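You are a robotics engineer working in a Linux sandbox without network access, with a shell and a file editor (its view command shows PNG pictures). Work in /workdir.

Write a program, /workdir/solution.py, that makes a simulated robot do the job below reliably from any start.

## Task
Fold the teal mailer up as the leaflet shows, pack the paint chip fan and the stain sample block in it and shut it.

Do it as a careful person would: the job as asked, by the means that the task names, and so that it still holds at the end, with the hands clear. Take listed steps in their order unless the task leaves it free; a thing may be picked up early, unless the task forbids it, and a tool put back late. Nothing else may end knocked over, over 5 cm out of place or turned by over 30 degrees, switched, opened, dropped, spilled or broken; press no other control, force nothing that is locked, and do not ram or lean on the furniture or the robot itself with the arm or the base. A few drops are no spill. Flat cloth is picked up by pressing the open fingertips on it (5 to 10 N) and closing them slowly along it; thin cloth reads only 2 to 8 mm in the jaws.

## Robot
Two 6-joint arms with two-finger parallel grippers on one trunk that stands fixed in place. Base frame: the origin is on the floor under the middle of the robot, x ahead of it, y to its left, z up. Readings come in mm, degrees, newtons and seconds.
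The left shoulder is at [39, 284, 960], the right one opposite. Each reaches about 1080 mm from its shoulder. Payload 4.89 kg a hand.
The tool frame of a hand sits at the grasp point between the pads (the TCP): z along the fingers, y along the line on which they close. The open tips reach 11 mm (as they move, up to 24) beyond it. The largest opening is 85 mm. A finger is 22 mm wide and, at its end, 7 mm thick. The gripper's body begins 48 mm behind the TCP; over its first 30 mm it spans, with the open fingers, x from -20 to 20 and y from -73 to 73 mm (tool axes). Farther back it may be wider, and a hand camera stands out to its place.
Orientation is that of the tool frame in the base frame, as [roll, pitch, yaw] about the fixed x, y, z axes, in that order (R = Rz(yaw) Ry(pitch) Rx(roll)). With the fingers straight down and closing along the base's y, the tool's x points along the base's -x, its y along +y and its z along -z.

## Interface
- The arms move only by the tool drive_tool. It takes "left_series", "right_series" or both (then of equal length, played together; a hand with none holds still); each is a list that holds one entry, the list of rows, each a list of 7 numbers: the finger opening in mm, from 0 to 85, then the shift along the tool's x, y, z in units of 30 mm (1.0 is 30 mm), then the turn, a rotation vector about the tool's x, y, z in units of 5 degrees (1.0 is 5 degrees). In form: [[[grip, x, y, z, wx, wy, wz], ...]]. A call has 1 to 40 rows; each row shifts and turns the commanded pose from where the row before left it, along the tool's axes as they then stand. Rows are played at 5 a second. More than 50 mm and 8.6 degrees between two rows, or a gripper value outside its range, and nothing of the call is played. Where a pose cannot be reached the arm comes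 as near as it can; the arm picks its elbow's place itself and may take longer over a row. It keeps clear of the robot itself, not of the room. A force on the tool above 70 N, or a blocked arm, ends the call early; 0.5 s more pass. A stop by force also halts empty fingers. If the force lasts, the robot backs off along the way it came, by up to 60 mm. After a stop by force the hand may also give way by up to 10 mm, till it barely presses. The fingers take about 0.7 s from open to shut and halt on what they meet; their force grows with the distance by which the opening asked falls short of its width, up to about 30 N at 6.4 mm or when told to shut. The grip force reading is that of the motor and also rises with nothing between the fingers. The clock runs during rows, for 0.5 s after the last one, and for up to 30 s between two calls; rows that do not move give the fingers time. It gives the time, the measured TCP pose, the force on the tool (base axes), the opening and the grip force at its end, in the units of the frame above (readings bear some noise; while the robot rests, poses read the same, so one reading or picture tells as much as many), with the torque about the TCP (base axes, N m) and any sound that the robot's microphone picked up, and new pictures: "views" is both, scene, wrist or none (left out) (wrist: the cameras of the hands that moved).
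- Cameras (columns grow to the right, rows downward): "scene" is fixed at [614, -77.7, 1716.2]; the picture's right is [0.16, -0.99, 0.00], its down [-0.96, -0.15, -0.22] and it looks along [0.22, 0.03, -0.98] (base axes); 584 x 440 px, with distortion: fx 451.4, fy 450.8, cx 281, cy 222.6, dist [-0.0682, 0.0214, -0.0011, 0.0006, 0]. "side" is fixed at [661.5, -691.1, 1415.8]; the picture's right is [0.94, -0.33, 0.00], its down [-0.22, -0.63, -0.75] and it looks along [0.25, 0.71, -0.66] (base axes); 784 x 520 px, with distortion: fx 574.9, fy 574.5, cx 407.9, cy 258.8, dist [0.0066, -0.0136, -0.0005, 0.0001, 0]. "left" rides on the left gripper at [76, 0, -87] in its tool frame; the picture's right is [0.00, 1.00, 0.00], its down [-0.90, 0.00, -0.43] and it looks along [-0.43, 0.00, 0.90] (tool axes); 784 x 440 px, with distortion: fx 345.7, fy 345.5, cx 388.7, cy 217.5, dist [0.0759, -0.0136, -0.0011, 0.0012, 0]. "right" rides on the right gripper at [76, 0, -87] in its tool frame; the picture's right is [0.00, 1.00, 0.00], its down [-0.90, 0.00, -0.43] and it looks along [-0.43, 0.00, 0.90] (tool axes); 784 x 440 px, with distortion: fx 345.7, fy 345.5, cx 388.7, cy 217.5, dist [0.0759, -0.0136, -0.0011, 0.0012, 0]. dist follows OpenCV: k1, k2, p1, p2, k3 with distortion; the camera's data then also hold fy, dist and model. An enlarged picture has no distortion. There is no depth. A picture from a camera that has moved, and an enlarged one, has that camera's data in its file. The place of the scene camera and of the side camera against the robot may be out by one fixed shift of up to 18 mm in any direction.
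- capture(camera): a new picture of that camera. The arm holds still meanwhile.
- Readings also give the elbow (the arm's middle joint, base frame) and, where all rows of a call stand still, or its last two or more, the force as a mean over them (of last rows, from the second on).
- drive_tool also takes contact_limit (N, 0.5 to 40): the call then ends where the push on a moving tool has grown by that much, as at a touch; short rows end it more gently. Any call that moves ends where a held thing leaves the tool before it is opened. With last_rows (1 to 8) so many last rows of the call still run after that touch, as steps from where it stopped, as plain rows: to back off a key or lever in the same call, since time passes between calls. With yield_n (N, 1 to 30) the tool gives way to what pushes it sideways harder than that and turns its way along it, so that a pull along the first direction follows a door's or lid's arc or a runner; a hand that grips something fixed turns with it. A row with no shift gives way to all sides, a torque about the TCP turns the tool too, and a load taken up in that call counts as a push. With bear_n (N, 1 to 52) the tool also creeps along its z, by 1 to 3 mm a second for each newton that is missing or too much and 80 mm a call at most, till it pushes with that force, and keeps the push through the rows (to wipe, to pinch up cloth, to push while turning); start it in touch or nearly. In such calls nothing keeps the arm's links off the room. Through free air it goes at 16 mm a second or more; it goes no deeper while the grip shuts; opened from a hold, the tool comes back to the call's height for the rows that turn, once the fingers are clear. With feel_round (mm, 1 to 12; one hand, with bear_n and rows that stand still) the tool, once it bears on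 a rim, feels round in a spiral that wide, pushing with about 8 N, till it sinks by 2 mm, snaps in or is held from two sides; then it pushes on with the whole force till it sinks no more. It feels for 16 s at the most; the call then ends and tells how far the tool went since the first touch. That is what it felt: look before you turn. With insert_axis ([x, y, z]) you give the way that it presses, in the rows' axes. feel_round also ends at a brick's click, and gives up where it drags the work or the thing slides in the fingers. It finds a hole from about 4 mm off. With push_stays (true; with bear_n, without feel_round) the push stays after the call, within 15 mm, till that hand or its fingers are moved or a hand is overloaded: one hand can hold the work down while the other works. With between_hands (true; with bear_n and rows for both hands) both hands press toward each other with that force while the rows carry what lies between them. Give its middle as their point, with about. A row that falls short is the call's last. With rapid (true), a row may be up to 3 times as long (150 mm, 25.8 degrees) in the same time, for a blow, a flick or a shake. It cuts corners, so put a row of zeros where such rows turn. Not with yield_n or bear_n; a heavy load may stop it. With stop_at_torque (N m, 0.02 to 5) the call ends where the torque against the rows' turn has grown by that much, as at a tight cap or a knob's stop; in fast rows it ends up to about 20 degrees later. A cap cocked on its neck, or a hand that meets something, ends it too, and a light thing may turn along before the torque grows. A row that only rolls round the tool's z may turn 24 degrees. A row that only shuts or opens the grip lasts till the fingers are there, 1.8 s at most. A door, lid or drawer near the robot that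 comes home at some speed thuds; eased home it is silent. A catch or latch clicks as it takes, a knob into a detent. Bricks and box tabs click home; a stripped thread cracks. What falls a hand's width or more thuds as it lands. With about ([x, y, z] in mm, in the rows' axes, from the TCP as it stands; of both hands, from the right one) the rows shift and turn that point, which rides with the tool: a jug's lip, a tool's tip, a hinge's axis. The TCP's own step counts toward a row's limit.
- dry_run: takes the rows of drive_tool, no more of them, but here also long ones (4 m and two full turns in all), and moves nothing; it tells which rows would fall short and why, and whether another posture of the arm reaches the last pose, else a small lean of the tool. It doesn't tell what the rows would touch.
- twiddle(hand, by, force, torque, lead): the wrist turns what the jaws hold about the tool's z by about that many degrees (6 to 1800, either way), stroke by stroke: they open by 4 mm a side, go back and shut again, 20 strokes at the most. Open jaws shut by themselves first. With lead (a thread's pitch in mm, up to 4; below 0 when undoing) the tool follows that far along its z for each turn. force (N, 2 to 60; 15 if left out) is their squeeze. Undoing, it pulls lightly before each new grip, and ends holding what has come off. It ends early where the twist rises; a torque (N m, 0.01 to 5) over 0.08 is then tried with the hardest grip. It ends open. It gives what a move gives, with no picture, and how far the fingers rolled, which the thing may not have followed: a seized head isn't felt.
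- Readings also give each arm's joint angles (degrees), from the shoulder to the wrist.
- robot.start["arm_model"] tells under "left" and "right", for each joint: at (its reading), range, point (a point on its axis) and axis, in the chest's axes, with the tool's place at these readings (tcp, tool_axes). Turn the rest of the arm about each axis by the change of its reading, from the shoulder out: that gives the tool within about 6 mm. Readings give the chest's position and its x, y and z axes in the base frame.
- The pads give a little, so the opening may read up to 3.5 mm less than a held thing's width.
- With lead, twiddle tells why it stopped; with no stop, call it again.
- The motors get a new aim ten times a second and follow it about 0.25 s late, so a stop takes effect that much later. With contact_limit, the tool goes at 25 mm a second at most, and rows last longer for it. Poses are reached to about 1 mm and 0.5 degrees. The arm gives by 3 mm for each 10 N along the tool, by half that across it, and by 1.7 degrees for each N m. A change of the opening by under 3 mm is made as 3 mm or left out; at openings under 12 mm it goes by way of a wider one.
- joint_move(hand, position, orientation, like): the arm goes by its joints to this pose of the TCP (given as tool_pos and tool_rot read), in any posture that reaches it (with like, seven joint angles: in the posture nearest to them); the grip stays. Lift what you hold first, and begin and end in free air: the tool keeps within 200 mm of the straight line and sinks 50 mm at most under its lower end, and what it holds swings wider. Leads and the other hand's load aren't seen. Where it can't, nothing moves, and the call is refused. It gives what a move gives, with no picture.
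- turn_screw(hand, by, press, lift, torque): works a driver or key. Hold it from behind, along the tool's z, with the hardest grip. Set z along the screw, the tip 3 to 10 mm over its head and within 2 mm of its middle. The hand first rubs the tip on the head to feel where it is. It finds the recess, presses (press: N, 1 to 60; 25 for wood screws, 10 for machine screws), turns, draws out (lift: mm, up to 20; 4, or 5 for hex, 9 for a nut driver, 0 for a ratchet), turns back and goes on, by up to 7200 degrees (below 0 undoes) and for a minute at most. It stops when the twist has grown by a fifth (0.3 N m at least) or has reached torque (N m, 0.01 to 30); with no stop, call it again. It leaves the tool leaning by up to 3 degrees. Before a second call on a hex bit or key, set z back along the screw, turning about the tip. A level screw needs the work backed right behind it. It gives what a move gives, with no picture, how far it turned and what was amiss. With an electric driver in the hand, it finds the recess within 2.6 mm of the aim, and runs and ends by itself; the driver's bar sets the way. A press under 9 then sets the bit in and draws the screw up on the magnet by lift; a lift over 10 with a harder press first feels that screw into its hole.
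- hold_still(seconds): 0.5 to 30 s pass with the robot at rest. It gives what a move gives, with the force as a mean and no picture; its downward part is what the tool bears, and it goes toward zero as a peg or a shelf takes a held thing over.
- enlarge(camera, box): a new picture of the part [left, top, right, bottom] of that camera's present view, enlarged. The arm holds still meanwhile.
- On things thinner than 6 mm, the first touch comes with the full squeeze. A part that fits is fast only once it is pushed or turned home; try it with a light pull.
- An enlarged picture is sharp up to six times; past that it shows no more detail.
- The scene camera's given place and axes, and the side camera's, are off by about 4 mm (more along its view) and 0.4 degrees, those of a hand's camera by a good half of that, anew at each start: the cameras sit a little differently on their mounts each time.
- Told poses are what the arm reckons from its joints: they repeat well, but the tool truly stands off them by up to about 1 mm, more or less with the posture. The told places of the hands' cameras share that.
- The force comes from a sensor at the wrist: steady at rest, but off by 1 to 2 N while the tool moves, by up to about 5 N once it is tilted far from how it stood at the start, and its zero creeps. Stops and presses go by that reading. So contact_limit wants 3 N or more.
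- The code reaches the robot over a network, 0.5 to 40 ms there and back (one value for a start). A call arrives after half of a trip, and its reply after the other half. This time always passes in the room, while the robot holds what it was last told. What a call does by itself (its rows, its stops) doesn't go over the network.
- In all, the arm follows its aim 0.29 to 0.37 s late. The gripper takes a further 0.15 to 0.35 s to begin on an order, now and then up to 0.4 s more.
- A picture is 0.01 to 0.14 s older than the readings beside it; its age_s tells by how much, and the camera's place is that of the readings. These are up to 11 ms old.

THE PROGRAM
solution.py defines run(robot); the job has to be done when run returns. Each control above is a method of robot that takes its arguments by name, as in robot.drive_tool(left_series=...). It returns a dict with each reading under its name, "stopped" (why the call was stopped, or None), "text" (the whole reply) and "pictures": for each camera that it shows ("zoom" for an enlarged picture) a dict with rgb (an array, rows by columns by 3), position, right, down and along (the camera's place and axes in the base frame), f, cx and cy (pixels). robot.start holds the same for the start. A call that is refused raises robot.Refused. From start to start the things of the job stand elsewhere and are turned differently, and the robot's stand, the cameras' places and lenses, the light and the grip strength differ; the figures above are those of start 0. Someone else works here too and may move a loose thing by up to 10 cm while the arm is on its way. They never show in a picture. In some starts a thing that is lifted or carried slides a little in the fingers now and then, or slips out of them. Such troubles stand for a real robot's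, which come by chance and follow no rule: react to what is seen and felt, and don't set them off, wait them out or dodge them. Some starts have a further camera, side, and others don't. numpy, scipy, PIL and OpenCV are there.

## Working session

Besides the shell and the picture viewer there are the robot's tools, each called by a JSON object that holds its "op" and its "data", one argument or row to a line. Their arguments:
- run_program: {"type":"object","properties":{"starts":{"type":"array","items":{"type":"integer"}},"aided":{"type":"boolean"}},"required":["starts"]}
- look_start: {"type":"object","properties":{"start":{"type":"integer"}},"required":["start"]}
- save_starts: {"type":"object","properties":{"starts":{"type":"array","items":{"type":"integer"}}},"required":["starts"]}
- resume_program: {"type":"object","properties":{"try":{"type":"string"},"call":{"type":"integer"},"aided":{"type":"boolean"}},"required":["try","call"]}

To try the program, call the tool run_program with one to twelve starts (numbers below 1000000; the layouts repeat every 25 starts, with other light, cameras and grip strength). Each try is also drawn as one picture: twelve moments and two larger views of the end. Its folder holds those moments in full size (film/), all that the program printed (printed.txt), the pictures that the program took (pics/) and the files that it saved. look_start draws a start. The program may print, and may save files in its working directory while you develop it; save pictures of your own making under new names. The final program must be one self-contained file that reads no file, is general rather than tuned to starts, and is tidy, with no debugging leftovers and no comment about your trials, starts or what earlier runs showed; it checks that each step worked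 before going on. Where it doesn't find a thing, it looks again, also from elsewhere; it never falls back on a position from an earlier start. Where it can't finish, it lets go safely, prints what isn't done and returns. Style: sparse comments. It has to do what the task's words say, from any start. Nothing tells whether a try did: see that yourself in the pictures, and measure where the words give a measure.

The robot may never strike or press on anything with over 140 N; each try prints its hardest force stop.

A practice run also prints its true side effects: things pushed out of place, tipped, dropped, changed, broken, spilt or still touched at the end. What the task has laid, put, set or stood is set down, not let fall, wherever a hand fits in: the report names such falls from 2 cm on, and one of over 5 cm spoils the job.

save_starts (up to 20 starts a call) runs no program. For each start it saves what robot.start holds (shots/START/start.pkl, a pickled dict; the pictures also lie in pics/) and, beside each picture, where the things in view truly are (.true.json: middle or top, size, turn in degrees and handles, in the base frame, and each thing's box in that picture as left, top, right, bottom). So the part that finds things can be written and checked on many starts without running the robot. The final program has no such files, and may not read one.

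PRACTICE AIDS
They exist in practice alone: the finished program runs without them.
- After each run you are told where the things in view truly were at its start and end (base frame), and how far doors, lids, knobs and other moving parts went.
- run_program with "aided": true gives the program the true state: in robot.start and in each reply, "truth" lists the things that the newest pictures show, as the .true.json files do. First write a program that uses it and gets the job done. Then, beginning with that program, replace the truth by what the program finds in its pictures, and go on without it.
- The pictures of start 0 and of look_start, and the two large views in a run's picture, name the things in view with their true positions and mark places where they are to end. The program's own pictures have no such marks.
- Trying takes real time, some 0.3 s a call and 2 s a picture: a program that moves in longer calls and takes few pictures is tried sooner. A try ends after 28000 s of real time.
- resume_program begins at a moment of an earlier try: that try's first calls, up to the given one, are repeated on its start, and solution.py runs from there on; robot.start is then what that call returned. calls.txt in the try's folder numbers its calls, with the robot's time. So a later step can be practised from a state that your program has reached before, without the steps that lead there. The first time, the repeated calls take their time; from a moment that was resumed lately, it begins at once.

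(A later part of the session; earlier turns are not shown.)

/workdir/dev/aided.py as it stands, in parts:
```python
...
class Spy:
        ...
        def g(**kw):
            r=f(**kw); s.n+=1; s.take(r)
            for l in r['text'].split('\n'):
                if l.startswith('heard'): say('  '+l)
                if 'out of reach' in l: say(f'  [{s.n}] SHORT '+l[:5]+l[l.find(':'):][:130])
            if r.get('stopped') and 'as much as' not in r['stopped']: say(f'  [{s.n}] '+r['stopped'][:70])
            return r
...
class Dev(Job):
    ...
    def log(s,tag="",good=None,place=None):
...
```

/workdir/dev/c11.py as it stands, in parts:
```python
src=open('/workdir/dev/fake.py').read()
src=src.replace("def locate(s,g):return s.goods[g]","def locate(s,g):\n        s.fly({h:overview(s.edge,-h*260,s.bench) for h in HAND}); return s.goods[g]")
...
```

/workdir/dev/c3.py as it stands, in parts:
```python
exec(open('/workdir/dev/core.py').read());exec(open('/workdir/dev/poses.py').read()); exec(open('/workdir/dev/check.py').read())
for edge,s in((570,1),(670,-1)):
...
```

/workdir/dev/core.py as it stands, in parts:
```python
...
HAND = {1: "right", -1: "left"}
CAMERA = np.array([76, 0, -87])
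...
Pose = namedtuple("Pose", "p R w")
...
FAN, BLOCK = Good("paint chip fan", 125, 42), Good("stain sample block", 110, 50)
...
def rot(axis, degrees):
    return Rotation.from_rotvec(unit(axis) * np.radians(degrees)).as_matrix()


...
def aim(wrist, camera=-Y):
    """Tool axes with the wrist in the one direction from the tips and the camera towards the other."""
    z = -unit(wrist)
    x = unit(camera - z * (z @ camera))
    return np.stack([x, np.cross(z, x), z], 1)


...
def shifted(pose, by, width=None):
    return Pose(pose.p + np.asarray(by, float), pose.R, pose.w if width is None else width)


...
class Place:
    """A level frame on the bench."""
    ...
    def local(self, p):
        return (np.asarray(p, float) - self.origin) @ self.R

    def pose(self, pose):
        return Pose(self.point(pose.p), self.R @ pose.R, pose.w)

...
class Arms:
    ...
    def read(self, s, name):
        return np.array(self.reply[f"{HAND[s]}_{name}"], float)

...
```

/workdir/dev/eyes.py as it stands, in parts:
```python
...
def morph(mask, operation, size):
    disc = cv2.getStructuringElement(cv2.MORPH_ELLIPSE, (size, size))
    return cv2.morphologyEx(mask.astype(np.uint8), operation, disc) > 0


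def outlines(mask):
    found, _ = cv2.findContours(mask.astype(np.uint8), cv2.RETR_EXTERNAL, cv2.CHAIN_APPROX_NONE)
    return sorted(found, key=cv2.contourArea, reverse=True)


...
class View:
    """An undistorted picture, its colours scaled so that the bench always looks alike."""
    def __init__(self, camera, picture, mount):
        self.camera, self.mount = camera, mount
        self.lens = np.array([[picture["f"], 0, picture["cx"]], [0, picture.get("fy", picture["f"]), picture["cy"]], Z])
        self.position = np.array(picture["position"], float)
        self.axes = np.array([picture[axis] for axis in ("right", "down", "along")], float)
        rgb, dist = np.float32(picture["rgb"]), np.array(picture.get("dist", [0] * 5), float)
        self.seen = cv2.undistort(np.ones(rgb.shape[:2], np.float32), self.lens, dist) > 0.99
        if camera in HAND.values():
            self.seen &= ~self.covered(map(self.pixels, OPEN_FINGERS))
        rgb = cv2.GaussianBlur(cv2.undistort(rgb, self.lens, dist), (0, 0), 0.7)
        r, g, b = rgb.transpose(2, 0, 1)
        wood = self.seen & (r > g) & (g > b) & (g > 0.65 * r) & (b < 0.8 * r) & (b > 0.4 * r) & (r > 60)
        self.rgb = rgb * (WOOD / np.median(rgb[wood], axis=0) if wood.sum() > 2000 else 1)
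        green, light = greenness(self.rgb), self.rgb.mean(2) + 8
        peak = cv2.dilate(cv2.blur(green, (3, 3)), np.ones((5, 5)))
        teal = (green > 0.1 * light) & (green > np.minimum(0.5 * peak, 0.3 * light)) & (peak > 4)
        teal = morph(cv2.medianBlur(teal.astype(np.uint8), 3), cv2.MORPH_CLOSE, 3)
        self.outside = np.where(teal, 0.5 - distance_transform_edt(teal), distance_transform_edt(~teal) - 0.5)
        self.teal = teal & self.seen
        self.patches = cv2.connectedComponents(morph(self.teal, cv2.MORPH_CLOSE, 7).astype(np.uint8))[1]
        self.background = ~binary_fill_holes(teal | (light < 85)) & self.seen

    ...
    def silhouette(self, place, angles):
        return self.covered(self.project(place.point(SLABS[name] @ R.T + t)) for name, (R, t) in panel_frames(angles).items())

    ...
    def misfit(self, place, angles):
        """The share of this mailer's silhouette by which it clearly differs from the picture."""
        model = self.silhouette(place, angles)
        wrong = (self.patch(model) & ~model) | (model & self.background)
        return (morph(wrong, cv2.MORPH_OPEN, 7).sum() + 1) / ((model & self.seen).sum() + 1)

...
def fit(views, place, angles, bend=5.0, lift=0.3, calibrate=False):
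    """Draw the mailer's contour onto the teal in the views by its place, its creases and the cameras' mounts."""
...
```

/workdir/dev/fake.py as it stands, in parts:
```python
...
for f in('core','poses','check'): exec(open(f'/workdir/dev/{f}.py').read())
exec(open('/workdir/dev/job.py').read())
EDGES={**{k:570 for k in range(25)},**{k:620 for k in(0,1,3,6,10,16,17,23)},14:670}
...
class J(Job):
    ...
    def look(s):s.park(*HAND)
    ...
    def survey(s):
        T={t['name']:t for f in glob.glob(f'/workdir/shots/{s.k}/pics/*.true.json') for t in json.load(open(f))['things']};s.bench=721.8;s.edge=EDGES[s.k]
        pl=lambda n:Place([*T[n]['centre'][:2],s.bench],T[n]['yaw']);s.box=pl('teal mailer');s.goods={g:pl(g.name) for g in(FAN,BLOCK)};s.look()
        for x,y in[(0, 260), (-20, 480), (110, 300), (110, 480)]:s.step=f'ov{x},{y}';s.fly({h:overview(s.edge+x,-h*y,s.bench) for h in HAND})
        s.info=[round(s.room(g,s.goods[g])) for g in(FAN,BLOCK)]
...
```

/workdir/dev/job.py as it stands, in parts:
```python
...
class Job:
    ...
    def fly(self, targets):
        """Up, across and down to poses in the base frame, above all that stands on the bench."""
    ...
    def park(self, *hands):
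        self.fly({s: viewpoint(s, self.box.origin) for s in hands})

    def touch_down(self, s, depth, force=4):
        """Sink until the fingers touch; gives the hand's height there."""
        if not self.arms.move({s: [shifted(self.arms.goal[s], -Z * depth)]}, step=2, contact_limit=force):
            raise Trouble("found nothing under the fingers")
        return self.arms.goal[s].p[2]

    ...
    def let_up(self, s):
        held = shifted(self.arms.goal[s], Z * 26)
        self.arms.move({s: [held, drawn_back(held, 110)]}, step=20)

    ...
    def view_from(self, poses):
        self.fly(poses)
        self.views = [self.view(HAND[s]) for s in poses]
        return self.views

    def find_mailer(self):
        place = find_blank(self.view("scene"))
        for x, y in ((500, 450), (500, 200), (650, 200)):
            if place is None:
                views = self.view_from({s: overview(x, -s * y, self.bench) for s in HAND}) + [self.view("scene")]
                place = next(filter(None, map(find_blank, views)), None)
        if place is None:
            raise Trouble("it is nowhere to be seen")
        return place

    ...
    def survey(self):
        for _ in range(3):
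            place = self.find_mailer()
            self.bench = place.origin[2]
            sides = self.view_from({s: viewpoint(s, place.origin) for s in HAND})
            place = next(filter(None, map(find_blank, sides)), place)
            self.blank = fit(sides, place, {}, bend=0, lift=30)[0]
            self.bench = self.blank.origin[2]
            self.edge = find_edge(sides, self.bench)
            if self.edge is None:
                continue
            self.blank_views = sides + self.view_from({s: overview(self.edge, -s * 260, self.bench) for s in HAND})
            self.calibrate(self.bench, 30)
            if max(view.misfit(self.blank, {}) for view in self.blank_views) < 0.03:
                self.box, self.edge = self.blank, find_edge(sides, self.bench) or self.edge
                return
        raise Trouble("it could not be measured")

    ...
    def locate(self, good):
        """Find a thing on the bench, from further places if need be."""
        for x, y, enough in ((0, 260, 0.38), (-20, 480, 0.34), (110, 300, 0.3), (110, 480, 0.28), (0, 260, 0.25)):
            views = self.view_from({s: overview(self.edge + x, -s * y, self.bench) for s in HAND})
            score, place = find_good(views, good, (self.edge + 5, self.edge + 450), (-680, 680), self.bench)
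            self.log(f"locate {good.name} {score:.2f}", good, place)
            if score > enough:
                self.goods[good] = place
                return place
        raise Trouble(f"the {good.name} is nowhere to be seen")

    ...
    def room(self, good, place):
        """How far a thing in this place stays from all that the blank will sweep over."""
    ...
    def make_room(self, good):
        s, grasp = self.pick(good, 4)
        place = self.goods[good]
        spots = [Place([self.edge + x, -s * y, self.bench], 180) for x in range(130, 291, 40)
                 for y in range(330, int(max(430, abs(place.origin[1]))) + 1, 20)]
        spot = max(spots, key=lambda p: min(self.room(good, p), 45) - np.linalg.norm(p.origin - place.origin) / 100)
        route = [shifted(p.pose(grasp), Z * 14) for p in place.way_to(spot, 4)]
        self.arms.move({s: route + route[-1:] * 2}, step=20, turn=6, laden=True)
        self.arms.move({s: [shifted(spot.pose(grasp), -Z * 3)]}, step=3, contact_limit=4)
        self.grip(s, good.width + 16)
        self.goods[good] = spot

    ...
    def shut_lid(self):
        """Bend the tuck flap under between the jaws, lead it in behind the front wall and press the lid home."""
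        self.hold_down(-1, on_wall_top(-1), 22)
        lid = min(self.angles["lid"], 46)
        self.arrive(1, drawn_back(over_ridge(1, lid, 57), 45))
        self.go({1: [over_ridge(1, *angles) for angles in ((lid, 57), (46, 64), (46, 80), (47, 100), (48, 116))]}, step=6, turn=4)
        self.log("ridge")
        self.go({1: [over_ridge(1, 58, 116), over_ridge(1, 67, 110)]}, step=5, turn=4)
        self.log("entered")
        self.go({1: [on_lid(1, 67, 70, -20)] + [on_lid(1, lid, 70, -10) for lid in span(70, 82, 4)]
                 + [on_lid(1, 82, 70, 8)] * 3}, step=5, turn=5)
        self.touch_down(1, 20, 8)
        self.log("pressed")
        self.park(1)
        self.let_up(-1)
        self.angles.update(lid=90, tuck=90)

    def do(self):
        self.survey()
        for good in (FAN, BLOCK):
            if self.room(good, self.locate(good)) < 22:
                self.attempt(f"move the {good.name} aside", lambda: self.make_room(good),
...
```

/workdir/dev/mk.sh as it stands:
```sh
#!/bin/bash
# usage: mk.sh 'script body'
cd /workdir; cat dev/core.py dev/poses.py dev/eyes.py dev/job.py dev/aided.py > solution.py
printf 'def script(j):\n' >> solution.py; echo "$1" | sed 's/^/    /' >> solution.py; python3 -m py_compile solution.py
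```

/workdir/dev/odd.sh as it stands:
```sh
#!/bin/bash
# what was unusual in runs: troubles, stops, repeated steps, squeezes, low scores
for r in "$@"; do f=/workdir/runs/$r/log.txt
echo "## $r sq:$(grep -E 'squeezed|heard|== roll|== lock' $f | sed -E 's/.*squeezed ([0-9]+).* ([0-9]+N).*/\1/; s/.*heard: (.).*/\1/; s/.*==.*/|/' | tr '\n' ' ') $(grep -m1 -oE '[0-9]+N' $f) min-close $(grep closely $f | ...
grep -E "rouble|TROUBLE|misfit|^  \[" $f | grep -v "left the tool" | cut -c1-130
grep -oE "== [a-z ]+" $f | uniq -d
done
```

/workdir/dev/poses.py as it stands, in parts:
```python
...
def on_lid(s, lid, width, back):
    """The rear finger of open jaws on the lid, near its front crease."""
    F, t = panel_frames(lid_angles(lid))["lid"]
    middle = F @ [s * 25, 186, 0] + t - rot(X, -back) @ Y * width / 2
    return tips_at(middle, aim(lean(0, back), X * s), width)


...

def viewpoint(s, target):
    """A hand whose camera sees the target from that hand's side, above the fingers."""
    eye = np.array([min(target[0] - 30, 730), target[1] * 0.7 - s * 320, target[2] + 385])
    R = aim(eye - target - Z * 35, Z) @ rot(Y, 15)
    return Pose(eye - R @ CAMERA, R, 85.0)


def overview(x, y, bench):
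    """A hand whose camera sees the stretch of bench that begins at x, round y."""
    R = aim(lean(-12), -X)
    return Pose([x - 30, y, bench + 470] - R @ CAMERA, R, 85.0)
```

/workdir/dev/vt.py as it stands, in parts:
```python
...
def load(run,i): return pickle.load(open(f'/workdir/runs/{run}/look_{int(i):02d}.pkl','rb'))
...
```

```bash
cd /workdir && cp dev/poses.py dev/poses_c7.py && cp dev/job.py dev/job_c7.py && python3 - <<'E'
s=open('dev/poses.py').read()
old=s[s.index('def viewpoint'):s.index('def overview')]
new='''def viewpoint(s, target, back=150, aside=260):
    """A hand whose camera sees the target from that hand's side; the arm stays about as narrow as the shoulders."""
    eye = np.array([min(target[0] - back, 730), np.clip(target[1] * 0.7 - s * aside, -260, 260), target[2] + 385])
    R = aim(eye - target - Z * 35, Z + Y * s * 0.3) @ rot(Y, 15)
    return Pose(eye - R @ CAMERA, R, 85.0)


'''
s=s.replace(old,new)
open('dev/poses.py','w').write(s)
s=open('dev/job.py').read()
s=s.replace("sides = self.view_from({s: viewpoint(s, place.origin) for s in HAND})","sides = self.view_from({s: viewpoint(s, place.origin, 30, 220) for s in HAND})")
s=s.replace("((500, 450), (500, 200), (650, 200))","((500, 370), (500, 200), (650, 200))")
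s=s.replace("((0, 260, 0.38), (-20, 480, 0.34), (110, 300, 0.3), (110, 480, 0.28), (0, 260, 0.25))","((0, 260, 0.38), (-20, 380, 0.34), (110, 300, 0.3), (-70, 200, 0.3), (130, 380, 0.28), (0, 260, 0.22))")
s=s.replace("range(330, int(max(430, abs(place.origin[1]))) + 1, 20)","range(330, int(max(390, abs(place.origin[1]))) + 1, 20)")
open('dev/job.py','w').write(s)
s=open('dev/fake.py').read()
s=s.replace("[(0, 260), (-20, 480), (110, 300), (110, 480)]","[(0, 260), (-20, 380), (110, 300),(-70,200), (130, 380)]").replace("s.goods={g:pl(g.name) for g in(FAN,BLOCK)};s.look()","s.goods={g:pl(g.name) for g in(FAN,BLOCK)};s.fly({h:viewpoint(h,s.box.origin,30,220) for h in HAND})")
open('dev/fake.py','w').write(s)
E
OUT=512 python3 dev/fake.py $(seq 0 24) 2>&1 | sed 's/low \[[^]]*\]//; s/ t[0-9]* / /; s/ the / /g' | cut -c1-330
```

```text
0 [65, 0, ('s', 250, -370, 49)]  find maile:Rout -13, ov0,260:Rout -13, pack stain:Rout -2
1 [12, 0, ('p', 290, 330, 78), ('s', 130, -350, 55)]  
2 [43, 0, ('s', 210, -330, 104)]  find maile:Lout -2, ov0,260:Lout -2, move stain:Lout -0, pack paint:Lout -1
3 [248, 0, ('s', 130, -370, 50)]  move stain:Rout -1, pack paint:Lout -87
4 [47, 33]  
5 [17, 0, ('p', 250, 430, 33), ('s', 210, -330, 54)]  find maile:Lout -19, move paint:Lout -30, pack paint:Lout -25
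6 [5, 48, ('p', 170, 330, 45)]  move paint:Lout -3, slide blan:Lout -3
7 [47, 73]  pack paint:Lout -11
8 [5, 47, ('p', 170, 350, 48)]  move paint:Lout -0
9 [7, 78, ('p', 130, 350, 58)]  move paint:Rout -1, pack stain:Rleaf -28
10 [40, 28]  find maile:Lout -12, ov0,260:Lout -12
11 [32, 79]  find maile:Rout -5, ov0,260:Rout -5
12 [84, 33]  find maile:Lout -7, ov0,260:Lout -7, pack paint:Lout -19
13 [25, 99]  find maile:Rout -111, pack stain:Rout -2
14 [18, 58, ('p', 250, 330, 48)]  move paint:Rout -3, move paint:Lout -2, slide blan:Lout -2
15 [53, 53]  find maile:Rout -95, pack paint:Lout -1
16 [59, 0, ('s', 130, -350, 55)]  find maile:Lout -12, ov0,260:Lout -12, pack paint:Lout -2
17 [0, 39, ('p', 130, 350, 59)]  find maile:Rout -5, ov0,260:Rout -5, pack stain:Rout -0
18 [78, 0, ('s', 170, -330, 91)]  find maile:Lout -41, ov0,260:Lout -9, pack paint:Lout -48
19 [36, 40]  
20 [0, 0, ('p', 250, 390, 13), ('s', 210, -330, 104)]  pack paint:Lout -6
21 [75, 133]  find maile:Lout -5, ov0,260:Lout -5, pack paint:Lout -1
22 [65, 36]  find maile:Lout -32, pack paint:Lout -111
23 [72, 90]  find maile:Lout -97, find maile:Rout -10, ov0,260:Rout -10
24 [63, 85]  pack stain:Rout -2
```

```bash
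cd /workdir && python3 - <<'E'
import pickle,glob
for r,cs in (('057_start10',(262,275,288)),):
  for c in cs:
    d=pickle.load(open(f'runs/{r}/state_{c}.pkl','rb')); print(c,round(d['bench']-721.8,1),{k:round(v) for k,v in d['angles'].items() if isinstance(k,str)})
for r in sorted(glob.glob('runs/05[017]_start*')):
    f=sorted(glob.glob(r+'/state_*'))
    if f:
        d=pickle.load(open(f[-1],'rb')); print(r[5:],round(d['bench']-721.8,1),[round(d['angles'][k]) for k in('front','back','lid','tuck')],end=' | ')
E
grep -A3 -B1 "^25[345] " runs/057_start10/calls.txt | head -6; tail -9 runs/057_start11/calls.txt | head -4
```

```text
262 -0.8 {'front': 88, 'back': 87, 'lid': 28, 'tuck': 70}
275 -0.8 {'front': 89, 'back': 91, 'lid': 82, 'tuck': 90}
288 -0.8 {'front': 89, 'back': 91, 'lid': 90, 'tuck': 90}
050_start15 -0.3 [88, 90, 90, 90] | 050_start23 -0.5 [88, 90, 90, 90] | 050_start7 -0.6 [88, 91, 90, 90] | 051_start0 1.1 [88, 91, 90, 90] | 051_start1 -0.2 [88, 90, 90, 90] | 051_start2 -0.6 [88, 91, 90, 90] | 051_start4 -0.0 [88, 91, 90, 90] | 051_start6 0.3 [88, 91, 90, 90] | 051_start8 -0.5 [88, 90, 90, 90] | 057_start10 -0.8 [89, 91, 90, 90] | 057_start11 -0.6 [88, 91, 90, 90] | 057_start13 0.2 [88, 91, 90, 90] | 057_start16 -0.5 [88, 91, 90, 90] | 057_start17 -0.7 [88, 90, 90, 90] | 252 690.8 s drive_tool
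253 692.9 s drive_tool
254 698.2 s drive_tool
255 700.9 s drive_tool
256 703.5 s drive_tool
257 705.4 s drive_tool
247 671.2 s drive_tool
248 673.3 s drive_tool
249 678.5 s drive_tool
250 681.1 s drive_tool
```

```bash
cd /workdir && for r in runs/0{39,40,50,51,57}_start*; do echo "$(basename $r) $(grep -E '\] (ridge|entered)' $r/log.txt | sed -E 's/\[[0-9]+ t[0-9]+\] //; s/\|l\[[^]]*\]//; s/ridge//; s/entered/ E/' | tr '\n' ' ')"; done | grep -E "\|" | cut -c1-170; ls runs/057_start10/view_* | tail -8 | tr '\n' ' '; ls runs/057_start10/pics | tail -18 | grep png | tr '\n' ' '
```

```text
039_start14 |r[ 0 -6  3]|[-1 -2] -0 L=54 T=114  E|[-1 -2] -0 L=64 T=110 
039_start5 |[ 0 -2] -0 L=55 T=113  E|[ 0 -1] -0 L=71 T=104 
039_start9 |r[-1 -4  3]|[-1  0] -0 L=54 T=114 rT=81 rI=98  E|[-1  0] 0 L=65 T=109 rT=81 
040_start3 |[ 0 -1] -0 L=54 T=112  E|[ 0 -1] -0 L=64 T=109 
050_start15 |[-1  0] -0 L=56 T=112  E|r[ 4 -3  1]|[-1  0] -0 L=67 T=107 
050_start23 |r[ 1 -5  4]|[-1 -2] 0 L=56 T=114  E|[-1 -2] 0 L=66 T=109 
050_start7 |r[-1 -4  4]|[ 0 -1] -0 L=56 T=114  E|[ 0 -1] -0 L=65 T=110 
051_start0 |[0 1] -0 L=53 T=110  E|[0 1] -0 L=65 T=107 
051_start1 |r[ 1 -5  4]|[-1 -1] -0 L=56 T=114  E|r[ 2 -2  5]|[-1 -1] 0 L=66 T=108 
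051_start2 |r[ 1 -5  4]|[-1  0] 0 L=56 T=113  E|[-1  0] 1 L=66 T=109 
051_start4 |[ 0 -1] -0 L=55 T=112  E|[ 0 -1] -0 L=70 T=106 
051_start6 |r[-1 -4  4]|[ 0 -1] -0 L=55 T=113  E|[ 0 -1] -0 L=72 T=106 
051_start8 |r[ 0 -3  4]|[ 0 -1] -0 L=55 T=112  E|[-1  0] -0 L=65 T=109 
057_start10 |r[ 3 -6  4]|[-1  1] 0 L=54 T=111  E|r[ 2 -4  4]|[-1  1] 0 L=65 T=107 |[-1  0] 0   E|[-1  0] 0  |[-1  0] 0   E|[-1  0] 0  
057_start11 |r[-1 -5  5]|[ 0 -1] -0 L=56 T=113  E|r[-3 -2  5]|[ 0 -1] -0 L=65 T=109 
057_start13 |r[ 1 -5  4]|[1 0] 0 L=54 T=112  E|[1 0] 0 L=65 T=108 
057_start16 |r[ 1 -4  5]|[-1 -2] 0 L=55 T=113  E|[-1 -1] 0 L=71 T=105 
057_start17 |[-1 -2] -0 L=56 T=112  E|[-1 -2] -0 L=66 T=110 
runs/057_start10/view_44.pkl runs/057_start10/view_45.pkl runs/057_start10/view_46.pkl runs/057_start10/view_47.pkl runs/057_start10/view_48.pkl runs/057_start10/view_49.pkl runs/057_start10/view_50.pkl runs/057_start10/view_51.pkl 278_left.png 290_right.png 291_left.png 307_right.png 308_left.png 321_right.png 322_left.png 335_right.png 336_left.png 
```

```bash
cd /workdir && python3 - <<'E'
import pickle,numpy as np,cv2
ims=[]
for n in (46,47,48,50):
    d=pickle.load(open(f'runs/057_start10/view_{n}.pkl','rb')); im=np.array(d['pic']['rgb'])[20:300,240:560]; ims.append(im)
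    print(n,d['step'],{t[12:]:v['now'] for t,v in d['T'].items() if t[12:] in('lid','tuck flap')})
cv2.imwrite('dev/v.png',np.hstack(ims)[...,::-1])
E
```

```text
46 shut the lid {}
47 shut the lid {}
48 shut the lid {}
50 shut the lid {}
```

View /workdir/dev/v.png

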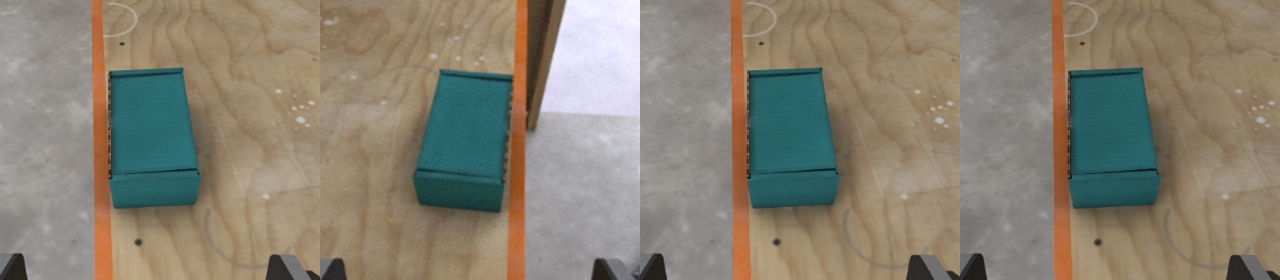

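```bash
cd /workdir && cat > dev/t7.py <<'E'
import pickle,sys
for f in('core','poses','eyes'): exec(open(f'/workdir/dev/{f}.py').read())
def load(run,n):
    d=pickle.load(open(f'/workdir/runs/{run}/view_{n:02d}.pkl','rb')); return View(d['camera'],d['pic'],d['mount']),d
def draw(v,place,angles,box=(20,300,240,560)):
    im=np.clip(v.rgb,0,255).astype(np.uint8).copy(); m=v.silhouette(place,angles)
    im[v.background]=im[v.background]//2+np.uint8([100,0,0])
    cv2.drawContours(im,outlines(m),-1,(255,255,0),1); return im[box[0]:box[1],box[2]:box[3]]
if __name__=='__main__':
    (a,d),(b,_)=load('057_start10',46),load('057_start10',47)
    print({k:round(v) for k,v in d['angles'].items() if isinstance(k,str)})
    place,angles,_=fit([a,b],Place(*d['box']),d['angles'])
    print({k:round(v) for k,v in angles.items() if isinstance(k,str)},[v.misfit(place,angles) for v in(a,b)])
    s=pickle.load(open('runs/057_start10/state_262.pkl','rb')); p=Place(*s['box']); print([v.misfit(p,s['angles']) for v in(a,b)],{k:round(v) for k,v in s['angles'].items()})
    cv2.imwrite('dev/v.png',np.hstack([draw(v,p,s['angles']) for v in(a,b)])[...,::-1])
E
python3 dev/t7.py; grep -n "misfit" runs/057_start10/log.txt; ls runs/057_start10/view_* | wc -l; ls runs/057_start10/view_4* | head -3; grep -c capture runs/057_start10/calls.txt; grep -n capture runs/057_start10/calls.txt | tail -9 | tr '\n' ' '
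```

```text
{'front': 88, 'back': 92, 'lid': 30, 'tuck': 59}
{'front': 88, 'back': 87, 'lid': 28, 'tuck': 70} [np.float64(6.504911207962011e-05), np.float64(6.570733950982325e-05)]
[np.float64(6.500682571670025e-05), np.float64(6.572893387669252e-05)] {'front': 88, 'back': 87, 'lid': 28, 'tuck': 70, ('front_ear', 1): 82, ('back_ear', 1): 82, ('wing', 1): 87, ('outer', 1): 90, ('top', 1): 95, ('inner', 1): 92, ('front_ear', -1): 82, ('back_ear', -1): 82, ('wing', -1): 88, ('outer', -1): 90, ('top', -1): 94, ('inner', -1): 92}
51
runs/057_start10/view_40.pkl
runs/057_start10/view_41.pkl
runs/057_start10/view_42.pkl
51
235:235 629.5 s capture 246:246 667.1 s capture 247:247 667.2 s capture 261:261 717.8 s capture 262:262 717.9 s capture 274:274 767.2 s capture 275:275 767.3 s capture 287:287 815.5 s capture 288:288 815.6 s capture 
```

View /workdir/dev/v.png

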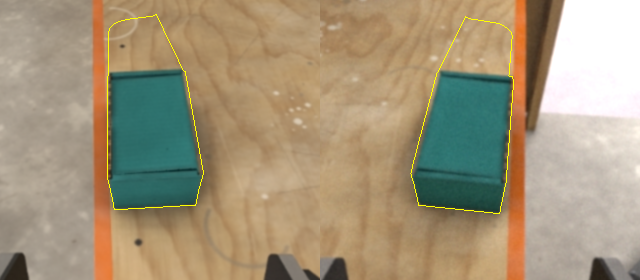

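```bash
cd /workdir && python3 - <<'E'
s=open('dev/eyes.py').read()
s=s.replace("self.background = ~binary_fill_holes(teal | (light < 85)) & self.seen","self.background = ~binary_fill_holes(teal | (light < 85) & morph(self.seen, cv2.MORPH_ERODE, 5)) & self.seen")
open('dev/eyes.py','w').write(s)
s=open('dev/job.py').read()
s=s.replace("self.touch_down(1, 20, 8)","self.touch_down(1, 30, 8)")
old=s[s.index("        spots = [Place([self.edge + x"):s.index("        route = [shifted(p.pose(grasp), Z * 14)")]
new='''        wide = max(370, abs(place.origin[1]))
        spots = [Place([self.edge + x, -s * y, self.bench], 180) for x in range(130, 291, 40) for y in range(330, 471, 20)]
        spot = max(spots, key=lambda p: min(self.room(good, p), 45) - np.linalg.norm(p.origin - place.origin) / 100
                   - max(abs(p.origin[1]) - wide, 0) / 3)
'''
s=s.replace(old,new)
open('dev/job.py','w').write(s)
E
cat > dev/t8.py <<'E'
import glob,os,sys
from multiprocessing import Pool
exec(open('/workdir/dev/t7.py').read().split("if __name__")[0])
def one(run):
    caps=[int(l.split()[0]) for l in open(f'/workdir/runs/{run}/calls.txt') if 'capture' in l]; o=[]; empty=0
    for f in sorted(glob.glob(f'/workdir/runs/{run}/state_*')):
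        c=int(f[-7:-4]); i=caps.index(c)+1; s=pickle.load(open(f,'rb')); vs=[load(run,n)[0] for n in(i-1,i)]
        empty+=sum(v.background.mean()<0.3 for v in vs)
        m=max(v.misfit(Place(*s['box']),s['angles']) for v in vs)
        if m>0.006:o.append(f'{c}:{m:.3f}')
    return f'{run} empty {empty} '+' '.join(o)
with Pool(4) as p: print('\n'.join(p.map(one,sys.argv[1:])))
E
python3 dev/t8.py $(cd runs; ls -d 05[017]_start*); OUT=530 python3 dev/fake.py 0 1 5 20 14 9 2>&1 | sed 's/low \[[^]]*\]//; s/ t[0-9]* / /; s/ the / /g' | cut -c1-200
```

```text
050_start15 empty 0 256:0.018
050_start23 empty 0 
050_start7 empty 0 39:0.009 245:0.019
051_start0 empty 0 55:0.010 66:0.009 298:0.019
051_start1 empty 0 284:0.015
051_start2 empty 0 261:0.014
051_start4 empty 0 
051_start6 empty 0 55:0.008 66:0.007 260:0.016
051_start8 empty 0 
057_start10 empty 0 38:0.007 49:0.008 262:0.212
057_start11 empty 0 242:0.016
057_start12 empty 0 
057_start13 empty 0 50:0.006 241:0.014
057_start16 empty 0 
057_start17 empty 0 
0 [65, 0, ('s', 250, -370, 49)]  
1 [12, 0, ('p', 290, 330, 78), ('s', 130, -350, 55)]  
5 [17, 0, ('p', 250, 450, 53), ('s', 210, -330, 54)]  find maile:Lout -1, move paint:Lout -22, pack paint:Lout -22
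20 [0, 0, ('p', 250, 430, 53), ('s', 210, -330, 104)]  move paint:Lout -6, pack paint:Lout -7
14 [18, 58, ('p', 250, 330, 48)]  
9 [7, 78, ('p', 130, 350, 58)]  pack stain:Rleaf -28
```

```bash
cd /workdir && python3 - <<'E'
s=open('dev/job.py').read()
s=s.replace('''        self.touch_down(1, 30, 8)
        self.log("pressed")
        self.park(1)
        self.let_up(-1)
        self.angles.update(lid=90, tuck=90)
''','''        self.angles.update(lid=90, tuck=90)
        self.touch_down(1, 30, 8)
        self.log(f"pressed at {self.box.local(self.arms.goal[1].p)[2] - on_lid(1, 82, 70, 8).p[2]:.1f}")
        self.park(1)
        self.let_up(-1)
''')
open('dev/job.py','w').write(s)
s=open('dev/odd.sh').read()
s=s.replace('''grep -oE "== [a-z ]+"''','''grep -E "ridge|entered|pressed at" $f | sed -E 's/\\[[0-9]+ t[0-9]+\\] //; s/\\|l\\[[^]]*\\]//' | tr '\\n' ' '; echo "err $(grep '== ' $f | grep -oE '\\)\\|\\[[^]]*\\]' | tr -d ')|[]' | awk '{a=$1<0?-$1:$1;b=$2<0?-$2:$2; if(a>A)A=a; if(b>B)B=b} END{print A,B}') $(grep '== ' $f | grep -oE '[A-Za-z]+~[-0-9/]+' | grep -v 'E~8' | tr '\\n' ' ')"
grep -oE "== [a-z ]+"''')
open('dev/odd.sh','w').write(s)
E
dev/mk.sh 'j.limit=4; j.do()'
```

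```text
(no output)
```

{"op": "run_program", "data": {
  "starts": [12,18,19,20],
  "aided": true
}}

```text
start 12: the program ran to its end; ended at 738 s after 265 calls; force stops 0; side effects: none; picture: runs/058_start12/film.png
truly, at the start (base frame, mm): teal mailer middle [711.0, 101.0, 723.0], turned -55.0 degrees; paint chip fan middle [657.0, 430.0, 731.0], turned 172.0 degrees; teal mailer inside top [714.0, 103.0, 725.0], turned -55.0 degrees; stain sample block middle [826.0, -190.0, 731.0], turned 38.0 degrees; teal mailer left inner wall middle [600.0, 260.0, 723.0], turned to -0.0 degrees (shut 90.0, open 0.0); teal mailer left wall top middle [619.0, 232.0, 723.0], turned to -0.0 degrees (shut 90.0, open 0.0); teal mailer left outer wall middle [639.0, 204.0, 723.0], turned to -0.0 degrees (shut 90.0, open 0.0); teal mailer left back ear middle [713.0, 240.0, 723.0], turned to 0.0 degrees (shut 90.0, open 0.0); teal mailer left front ear middle [579.0, 147.0, 723.0], turned to -0.0 degrees (shut 90.0, open 0.0); teal mailer left lid wing middle [786.0, 281.0, 723.0], turned to 0.0 degrees (shut 90.0, open 0.0); teal mailer right front ear middle [708.0, -38.0, 723.0], turned to -0.0 degrees (shut 90.0, open 0.0); teal mailer front wall middle [643.0, 54.0, 723.0], turned to 0.0 degrees (shut 90.0, open 0.0); teal mailer back wall middle [779.0, 148.0, 723.0], turned to -0.0 degrees (shut 90.0, open 0.0); teal mailer right outer wall middle [782.0, -2.0, 723.0], turned to -0.0 degrees (shut 90.0, open 0.0); teal mailer right wall top middle [802.0, -30.0, 723.0], turned to -0.0 degrees (shut 90.0, open 0.0); teal mailer right inner wall middle [821.0, -58.0, 723.0], turned to -0.0 degrees (shut 90.0, open 0.0)
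truly, at the end (base frame, mm): teal mailer middle [674.0, 0.0, 723.0], turned -91.0 degrees; paint chip fan middle [669.0, -2.0, 734.0], turned 90.0 degrees; teal mailer inside top [678.0, 0.0, 725.0], turned -91.0 degrees; stain sample block middle [670.0, 0.0, 751.0], turned 90.0 degrees; teal mailer left wall top middle [675.0, 90.0, 786.0], turned to 93.4 degrees (shut 90.0, open 0.0); teal mailer right wall top middle [672.0, -90.0, 786.0], turned to 92.9 degrees (shut 90.0, open 0.0); teal mailer left front ear middle [646.0, 90.0, 754.0], turned to 89.4 degrees (shut 90.0, open 0.0); teal mailer right front ear middle [643.0, -90.0, 754.0], turned to 89.4 degrees (shut 90.0, open 0.0); teal mailer left outer wall middle [675.0, 93.0, 755.0], turned to 89.6 degrees (shut 90.0, open 0.0); teal mailer left lid wing middle [677.0, 82.0, 761.0], turned to 89.0 degrees (shut 90.0, open 0.0); teal mailer left inner wall middle [675.0, 86.0, 755.0], turned to 86.0 degrees (shut 90.0, open 0.0); teal mailer right outer wall middle [672.0, -94.0, 755.0], turned to 89.6 degrees (shut 90.0, open 0.0); teal mailer right lid wing middle [674.0, -83.0, 761.0], turned to 89.0 degrees (shut 90.0, open 0.0); teal mailer right inner wall middle [672.0, -87.0, 756.0], turned to 86.4 degrees (shut 90.0, open 0.0); teal mailer left back ear middle [704.0, 89.0, 753.0], turned to 89.5 degrees (shut 90.0, open 0.0); teal mailer right back ear middle [700.0, -91.0, 753.0], turned to 89.5 degrees (shut 90.0, open 0.0)
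truly, parts that move: teal mailer left inner wall turns from 90 (shut) to 0 (open) degrees: -0 at the start, -1.1 to 108.7 on the way, 86 at the end; teal mailer left wall top turns from 90 (shut) to 0 (open) degrees: -0 at the start, -1.1 to 99.3 on the way, 93.4 at the end; teal mailer left outer wall turns from 90 (shut) to 0 (open) degrees: -0 at the start, -1.3 to 90.4 on the way, 89.6 at the end; teal mailer left back ear turns from 90 (shut) to 0 (open) degrees: 0 at the start, -11 to 172 on the way, 89.5 at the end; teal mailer left front ear turns from 90 (shut) to 0 (open) degrees: -0 at the start, -0 to 168.8 on the way, 89.4 at the end; teal mailer left lid wing turns from 90 (shut) to 0 (open) degrees: 0 at the start, 0 to 172 on the way, 89 at the end; teal mailer right front ear turns from 90 (shut) to 0 (open) degrees: -0 at the start, -0 to 124.8 on the way, 89.4 at the end; teal mailer front wall turns from 90 (shut) to 0 (open) degrees: 0 at the start, 0 to 128.4 on the way, 89.3 at the end
DONE

start 18: the program ran to its end; ended at 151 s after 73 calls; force stops 0; side effects: none; picture: runs/058_start18/film.png
truly, at the start (base frame, mm): teal mailer middle [750.0, 94.0, 723.0], turned -30.0 degrees; paint chip fan middle [649.0, 470.0, 731.0], turned 128.0 degrees; teal mailer inside top [752.0, 97.0, 725.0], turned -30.0 degrees; stain sample block middle [737.0, -178.0, 731.0], turned -66.0 degrees; teal mailer left lid wing middle [740.0, 288.0, 723.0], turned to 0.0 degrees (shut 90.0, open 0.0); teal mailer left back ear middle [692.0, 220.0, 723.0], turned to 0.0 degrees (shut 90.0, open 0.0); teal mailer front wall middle [709.0, 22.0, 723.0], turned to 0.0 degrees (shut 90.0, open 0.0); teal mailer left front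 ear middle [611.0, 79.0, 723.0], turned to -0.0 degrees (shut 90.0, open 0.0); teal mailer left inner wall middle [581.0, 190.0, 723.0], turned to -0.0 degrees (shut 90.0, open 0.0); teal mailer left wall top middle [611.0, 173.0, 723.0], turned to -0.0 degrees (shut 90.0, open 0.0); teal mailer right front ear middle [807.0, -33.0, 723.0], turned to -0.0 degrees (shut 90.0, open 0.0); teal mailer tuck flap middle [870.0, 304.0, 723.0], turned to -0.0 degrees (shut 90.0, open 0.0); teal mailer left outer wall middle [641.0, 156.0, 723.0], turned to -0.0 degrees (shut 90.0, open 0.0); teal mailer lid middle [831.0, 236.0, 723.0], turned to -0.0 degrees (shut 90.0, open 0.0); teal mailer back wall middle [791.0, 166.0, 723.0], turned to -0.0 degrees (shut 90.0, open 0.0); teal mailer right outer wall middle [858.0, 32.0, 723.0], turned to -0.0 degrees (shut 90.0, open 0.0)
truly, at the end (base frame, mm): teal mailer middle [618.0, -6.0, 724.0], turned 1.0 degrees; paint chip fan middle [649.0, 470.0, 731.0], turned 128.0 degrees; teal mailer inside top [618.0, -2.0, 725.0], turned 1.0 degrees; stain sample block middle [739.0, -330.0, 731.0], turned 0.0 degrees; teal mailer left lid wing middle [511.0, 106.0, 816.0], turned to 8.3 degrees (shut 90.0, open 0.0); teal mailer front wall middle [619.0, -89.0, 724.0], turned to 0.1 degrees (shut 90.0, open 0.0); teal mailer left back ear middle [504.0, 57.0, 750.0], turned to -1.1 degrees (shut 90.0, open 0.0); teal mailer left front ear middle [507.0, -90.0, 724.0], turned to 0.0 degrees (shut 90.0, open 0.0); teal mailer right front ear middle [732.0, -86.0, 724.0], turned to 0.0 degrees (shut 90.0, open 0.0); teal mailer back wall middle [617.0, 59.0, 752.0], turned to 63.1 degrees (shut 90.0, open 0.0); teal mailer left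 wall top middle [458.0, -9.0, 722.0], turned to 0.0 degrees (shut 90.0, open 0.0); teal mailer left inner wall middle [424.0, -10.0, 722.0], turned to 0.0 degrees (shut 90.0, open 0.0); teal mailer left outer wall middle [493.0, -9.0, 723.0], turned to -1.1 degrees (shut 90.0, open 0.0); teal mailer right outer wall middle [743.0, -4.0, 724.0], turned to -0.0 degrees (shut 90.0, open 0.0); teal mailer lid middle [616.0, 110.0, 814.0], turned to -20.0 degrees (shut 90.0, open 0.0); teal mailer tuck flap middle [615.0, 167.0, 867.0], turned to 0.1 degrees (shut 90.0, open 0.0)
truly, parts that move: teal mailer left lid wing turns from 90 (shut) to 0 (open) degrees: 0 at the start, 0 to 29.2 on the way, 8.3 at the end; teal mailer left back ear turns from 90 (shut) to 0 (open) degrees: 0 at the start, -10.3 to 0 on the way, -1.1 at the end; teal mailer front wall turns from 90 (shut) to 0 (open) degrees: 0 at the start, 0 to 0.1 on the way, 0.1 at the end; teal mailer left front ear turns from 90 (shut) to 0 (open) degrees: -0 at the start, -0 to -0 on the way, 0 at the end; teal mailer left inner wall turns from 90 (shut) to 0 (open) degrees: -0 at the start, -0 to -0 on the way, 0 at the end; teal mailer left wall top turns from 90 (shut) to 0 (open) degrees: -0 at the start, -0 to -0 on the way, 0 at the end; teal mailer right front ear turns from 90 (shut) to 0 (open) degrees: -0 at the start, -0 to -0 on the way, 0 at the end; teal mailer tuck flap turns from 90 (shut) to 0 (open) degrees: -0 at the start, -0 to 0.1 on the way, 0.1 at the end
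TROUBLE fold the back wall the left hand fell short of its pose

start 19: the program ran to its end; ended at 752 s after 274 calls; force stops 0; side effects: none; picture: runs/058_start19/film.png
truly, at the start (base frame, mm): teal mailer middle [720.0, -10.0, 723.0], turned -76.0 degrees; paint chip fan middle [789.0, 301.0, 731.0], turned 160.0 degrees; teal mailer inside top [723.0, -9.0, 725.0], turned -76.0 degrees; stain sample block middle [793.0, -321.0, 731.0], turned 103.0 degrees; teal mailer left inner wall middle [673.0, 178.0, 723.0], turned to -0.0 degrees (shut 90.0, open 0.0); teal mailer left wall top middle [681.0, 145.0, 723.0], turned to -0.0 degrees (shut 90.0, open 0.0); teal mailer left outer wall middle [690.0, 111.0, 723.0], turned to -0.0 degrees (shut 90.0, open 0.0); teal mailer left back ear middle [772.0, 119.0, 723.0], turned to 0.0 degrees (shut 90.0, open 0.0); teal mailer right front ear middle [667.0, -139.0, 723.0], turned to -0.0 degrees (shut 90.0, open 0.0); teal mailer left lid wing middle [854.0, 131.0, 723.0], turned to 0.0 degrees (shut 90.0, open 0.0); teal mailer left front ear middle [614.0, 80.0, 723.0], turned to -0.0 degrees (shut 90.0, open 0.0); teal mailer right inner wall middle [766.0, -198.0, 723.0], turned to -0.0 degrees (shut 90.0, open 0.0); teal mailer right wall top middle [758.0, -165.0, 723.0], turned to -0.0 degrees (shut 90.0, open 0.0); teal mailer right outer wall middle [749.0, -131.0, 723.0], turned to -0.0 degrees (shut 90.0, open 0.0); teal mailer front wall middle [639.0, -30.0, 723.0], turned to 0.0 degrees (shut 90.0, open 0.0); teal mailer back wall middle [800.0, 10.0, 723.0], turned to -0.0 degrees (shut 90.0, open 0.0)
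truly, at the end (base frame, mm): teal mailer middle [672.0, -2.0, 723.0], turned -91.0 degrees; paint chip fan middle [669.0, -2.0, 734.0], turned 89.0 degrees; teal mailer inside top [676.0, -2.0, 725.0], turned -91.0 degrees; stain sample block middle [668.0, -2.0, 751.0], turned 89.0 degrees; teal mailer left wall top middle [675.0, 88.0, 786.0], turned to 93.0 degrees (shut 90.0, open 0.0); teal mailer right wall top middle [670.0, -92.0, 786.0], turned to 92.7 degrees (shut 90.0, open 0.0); teal mailer left front ear middle [645.0, 89.0, 754.0], turned to 89.4 degrees (shut 90.0, open 0.0); teal mailer right front ear middle [641.0, -91.0, 754.0], turned to 89.4 degrees (shut 90.0, open 0.0); teal mailer left outer wall middle [675.0, 92.0, 755.0], turned to 89.6 degrees (shut 90.0, open 0.0); teal mailer left lid wing middle [676.0, 81.0, 761.0], turned to 89.0 degrees (shut 90.0, open 0.0); teal mailer left inner wall middle [674.0, 85.0, 755.0], turned to 86.3 degrees (shut 90.0, open 0.0); teal mailer right outer wall middle [670.0, -95.0, 755.0], turned to 89.6 degrees (shut 90.0, open 0.0); teal mailer right lid wing middle [672.0, -84.0, 761.0], turned to 89.0 degrees (shut 90.0, open 0.0); teal mailer right inner wall middle [670.0, -88.0, 756.0], turned to 86.7 degrees (shut 90.0, open 0.0); teal mailer left back ear middle [703.0, 88.0, 753.0], turned to 89.5 degrees (shut 90.0, open 0.0); teal mailer right back ear middle [699.0, -92.0, 753.0], turned to 89.5 degrees (shut 90.0, open 0.0)
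truly, parts that move: teal mailer left inner wall turns from 90 (shut) to 0 (open) degrees: -0 at the start, -0 to 108.8 on the way, 86.3 at the end; teal mailer left wall top turns from 90 (shut) to 0 (open) degrees: -0 at the start, -0 to 99 on the way, 93 at the end; teal mailer left outer wall turns from 90 (shut) to 0 (open) degrees: -0 at the start, -1 to 90.4 on the way, 89.6 at the end; teal mailer left back ear turns from 90 (shut) to 0 (open) degrees: 0 at the start, -10.1 to 170.3 on the way, 89.5 at the end; teal mailer right front ear turns from 90 (shut) to 0 (open) degrees: -0 at the start, -0 to 126.4 on the way, 89.4 at the end; teal mailer left lid wing turns from 90 (shut) to 0 (open) degrees: 0 at the start, 0 to 171.8 on the way, 89 at the end; teal mailer left front ear turns from 90 (shut) to 0 (open) degrees: -0 at the start, -0 to 170.5 on the way, 89.4 at the end; teal mailer right inner wall turns from 90 (shut) to 0 (open) degrees: -0 at the start, -0.8 to 109.7 on the way, 86.7 at the end
DONE

start 20: the program ran to its end; ended at 219 s after 96 calls; force stops 0; side effects: none; picture: runs/058_start20/film.png
truly, at the start (base frame, mm): teal mailer middle [795.0, 136.0, 723.0], turned -53.0 degrees; paint chip fan middle [808.0, 362.0, 731.0], turned -151.0 degrees; teal mailer inside top [798.0, 139.0, 725.0], turned -53.0 degrees; stain sample block middle [777.0, -148.0, 731.0], turned 149.0 degrees; teal mailer left inner wall middle [679.0, 292.0, 723.0], turned to -0.0 degrees (shut 90.0, open 0.0); teal mailer left wall top middle [699.0, 264.0, 723.0], turned to -0.0 degrees (shut 90.0, open 0.0); teal mailer right front ear middle [797.0, -3.0, 723.0], turned to -0.0 degrees (shut 90.0, open 0.0); teal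 mailer left front ear middle [662.0, 178.0, 723.0], turned to -0.0 degrees (shut 90.0, open 0.0); teal mailer left outer wall middle [720.0, 237.0, 723.0], turned to -0.0 degrees (shut 90.0, open 0.0); teal mailer front wall middle [729.0, 87.0, 723.0], turned to 0.0 degrees (shut 90.0, open 0.0); teal mailer left back ear middle [793.0, 275.0, 723.0], turned to 0.0 degrees (shut 90.0, open 0.0); teal mailer right outer wall middle [870.0, 36.0, 723.0], turned to -0.0 degrees (shut 90.0, open 0.0); teal mailer right wall top middle [891.0, 8.0, 723.0], turned to -0.0 degrees (shut 90.0, open 0.0); teal mailer right inner wall middle [911.0, -19.0, 723.0], turned to -0.0 degrees (shut 90.0, open 0.0)
truly, at the end (base frame, mm): teal mailer middle [592.0, 0.0, 724.0], turned -90.0 degrees; paint chip fan middle [821.0, 430.0, 731.0], turned 180.0 degrees; teal mailer inside top [596.0, 0.0, 725.0], turned -90.0 degrees; stain sample block middle [781.0, -330.0, 731.0], turned -180.0 degrees; teal mailer left front ear middle [528.0, 113.0, 751.0], turned to 0.0 degrees (shut 90.0, open 0.0); teal mailer right front ear middle [527.0, -113.0, 751.0], turned to 0.0 degrees (shut 90.0, open 0.0); teal mailer left inner wall middle [592.0, 194.0, 724.0], turned to 0.0 degrees (shut 90.0, open 0.0); teal mailer right inner wall middle [591.0, -194.0, 724.0], turned to -0.0 degrees (shut 90.0, open 0.0); teal mailer left wall top middle [592.0, 160.0, 723.0], turned to 0.0 degrees (shut 90.0, open 0.0); teal mailer right wall top middle [592.0, -160.0, 724.0], turned to 0.0 degrees (shut 90.0, open 0.0); teal mailer left lid wing middle [714.0, 104.0, 810.0], turned to 8.3 degrees (shut 90.0, open 0.0); teal mailer right lid wing middle [716.0, -106.0, 808.0], turned to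 0.0 degrees (shut 90.0, open 0.0); teal mailer left outer wall middle [592.0, 125.0, 724.0], turned to -0.0 degrees (shut 90.0, open 0.0); teal mailer right outer wall middle [592.0, -125.0, 724.0], turned to 0.0 degrees (shut 90.0, open 0.0); teal mailer right back ear middle [660.0, -113.0, 749.0], turned to -1.0 degrees (shut 90.0, open 0.0); teal mailer left back ear middle [660.0, 112.0, 749.0], turned to -1.0 degrees (shut 90.0, open 0.0)
truly, parts that move: teal mailer left inner wall turns from 90 (shut) to 0 (open) degrees: -0 at the start, -0 to -0 on the way, 0 at the end; teal mailer left wall top turns from 90 (shut) to 0 (open) degrees: -0 at the start, -0 to -0 on the way, 0 at the end; teal mailer right front ear turns from 90 (shut) to 0 (open) degrees: -0 at the start, -0 to -0 on the way, 0 at the end; teal mailer left front ear turns from 90 (shut) to 0 (open) degrees: -0 at the start, -0 to -0 on the way, 0 at the end; teal mailer left outer wall turns from 90 (shut) to 0 (open) degrees: -0 at the start, -1.4 to -0 on the way, -0 at the end; teal mailer front wall turns from 90 (shut) to 0 (open) degrees: 0 at the start, 0 to 128.6 on the way, 64.4 at the end; teal mailer left back ear turns from 90 (shut) to 0 (open) degrees: 0 at the start, -7.4 to 0 on the way, -1 at the end; teal mailer right outer wall turns from 90 (shut) to 0 (open) degrees: -0 at the start, -0 to -0 on the way, 0 at the end
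TROUBLE turn the mailer the mailer could not be made out
```

```bash
cd /workdir; dev/odd.sh 058_start{12,18,19,20}
```

```text
## 058_start12 sq:19 16 c 17 | 17 c |  31N min-close  0.56 tray  0.56  0.66 
[186 t479] misfit 0.018|[1 5] -0 
[201 t515] misfit 0.017|[0 6] -1 
ridge|r[ 2 -4  4]|[ 0 -1] -0 L=54 T=114 entered|[ 0 -1] -0 L=67 T=109 pressed at -12.6|[ 0 -1] -0  err 1 2 
## 058_start18 sq: 24N min-close  0.74 tray 
  [70] SHORT left : row 4 (row 4: the arm would meet the robot's body; short by 13.0 mm and 0.0 degrees)
[70 t146] trouble the left hand fell short of its pose|r[-3  3 37]|l[-4  0 -4]|[ 2 -2] -0 B=64 L=-20
  [73] SHORT left : row 1 (row 1: the arm would meet the robot's body; short by 11.0 mm and 0.0 degrees)
TROUBLE fold the back wall the left hand fell short of its pose
err 1 1 
== move the stain sample block aside 
## 058_start19 sq:34 17 c 19 | 33 18 c 18 |  15N min-close  0.60 tray  0.55  0.65 
[171 t451] misfit 0.054|[0 1] 0 
[171 t451] misfit 0.054|[0 1] 0 
[171 t451] misfit 0.054|[0 1] 0 
[171 t451] misfit 0.054|[0 1] 0 
[174 t456] misfit 0.015|[0 1] 0 
[189 t492] misfit 0.049|[0 4] -0 
[189 t492] misfit 0.049|[0 4] -0 
[189 t492] misfit 0.048|[0 4] -0 
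[189 t492] misfit 0.048|[0 4] -0 
[192 t497] misfit 0.012|[0 4] -0 
[207 t526] misfit 0.043|[0 6] -0 
[207 t526] misfit 0.043|[0 6] -0 
[207 t526] misfit 0.043|[0 6] -0 
[207 t526] misfit 0.043|[0 6] -0 
ridge|[0 0] 0 L=52 T=110 entered|[0 0] 0 L=64 T=107 pressed at -15.8|[0 0] 0  err 1 1 
## 058_start20 sq: 28N min-close  0.58 tray 
[90 t209] misfit 0.066|[0 5] 0 
[90 t209] misfit 0.066|[0 5] 0 
[90 t209] misfit 0.067|[0 5] 0 
[90 t209] misfit 0.067|[0 5] 0 
[93 t214] misfit 0.099|[0 5] 0 F=64
[93 t214] misfit 0.099|[0 5] 0 F=64
[93 t214] misfit 0.100|[0 5] 0 F=64
[93 t214] misfit 0.100|[0 5] 0 F=64
[96 t219] misfit 0.069|[0 5] 0 
[96 t219] misfit 0.069|[0 5] 0 
[96 t219] misfit 0.069|[0 5] 0 
[96 t219] misfit 0.069|[0 5] 0 
TROUBLE turn the mailer the mailer could not be made out
err 2 1 
```

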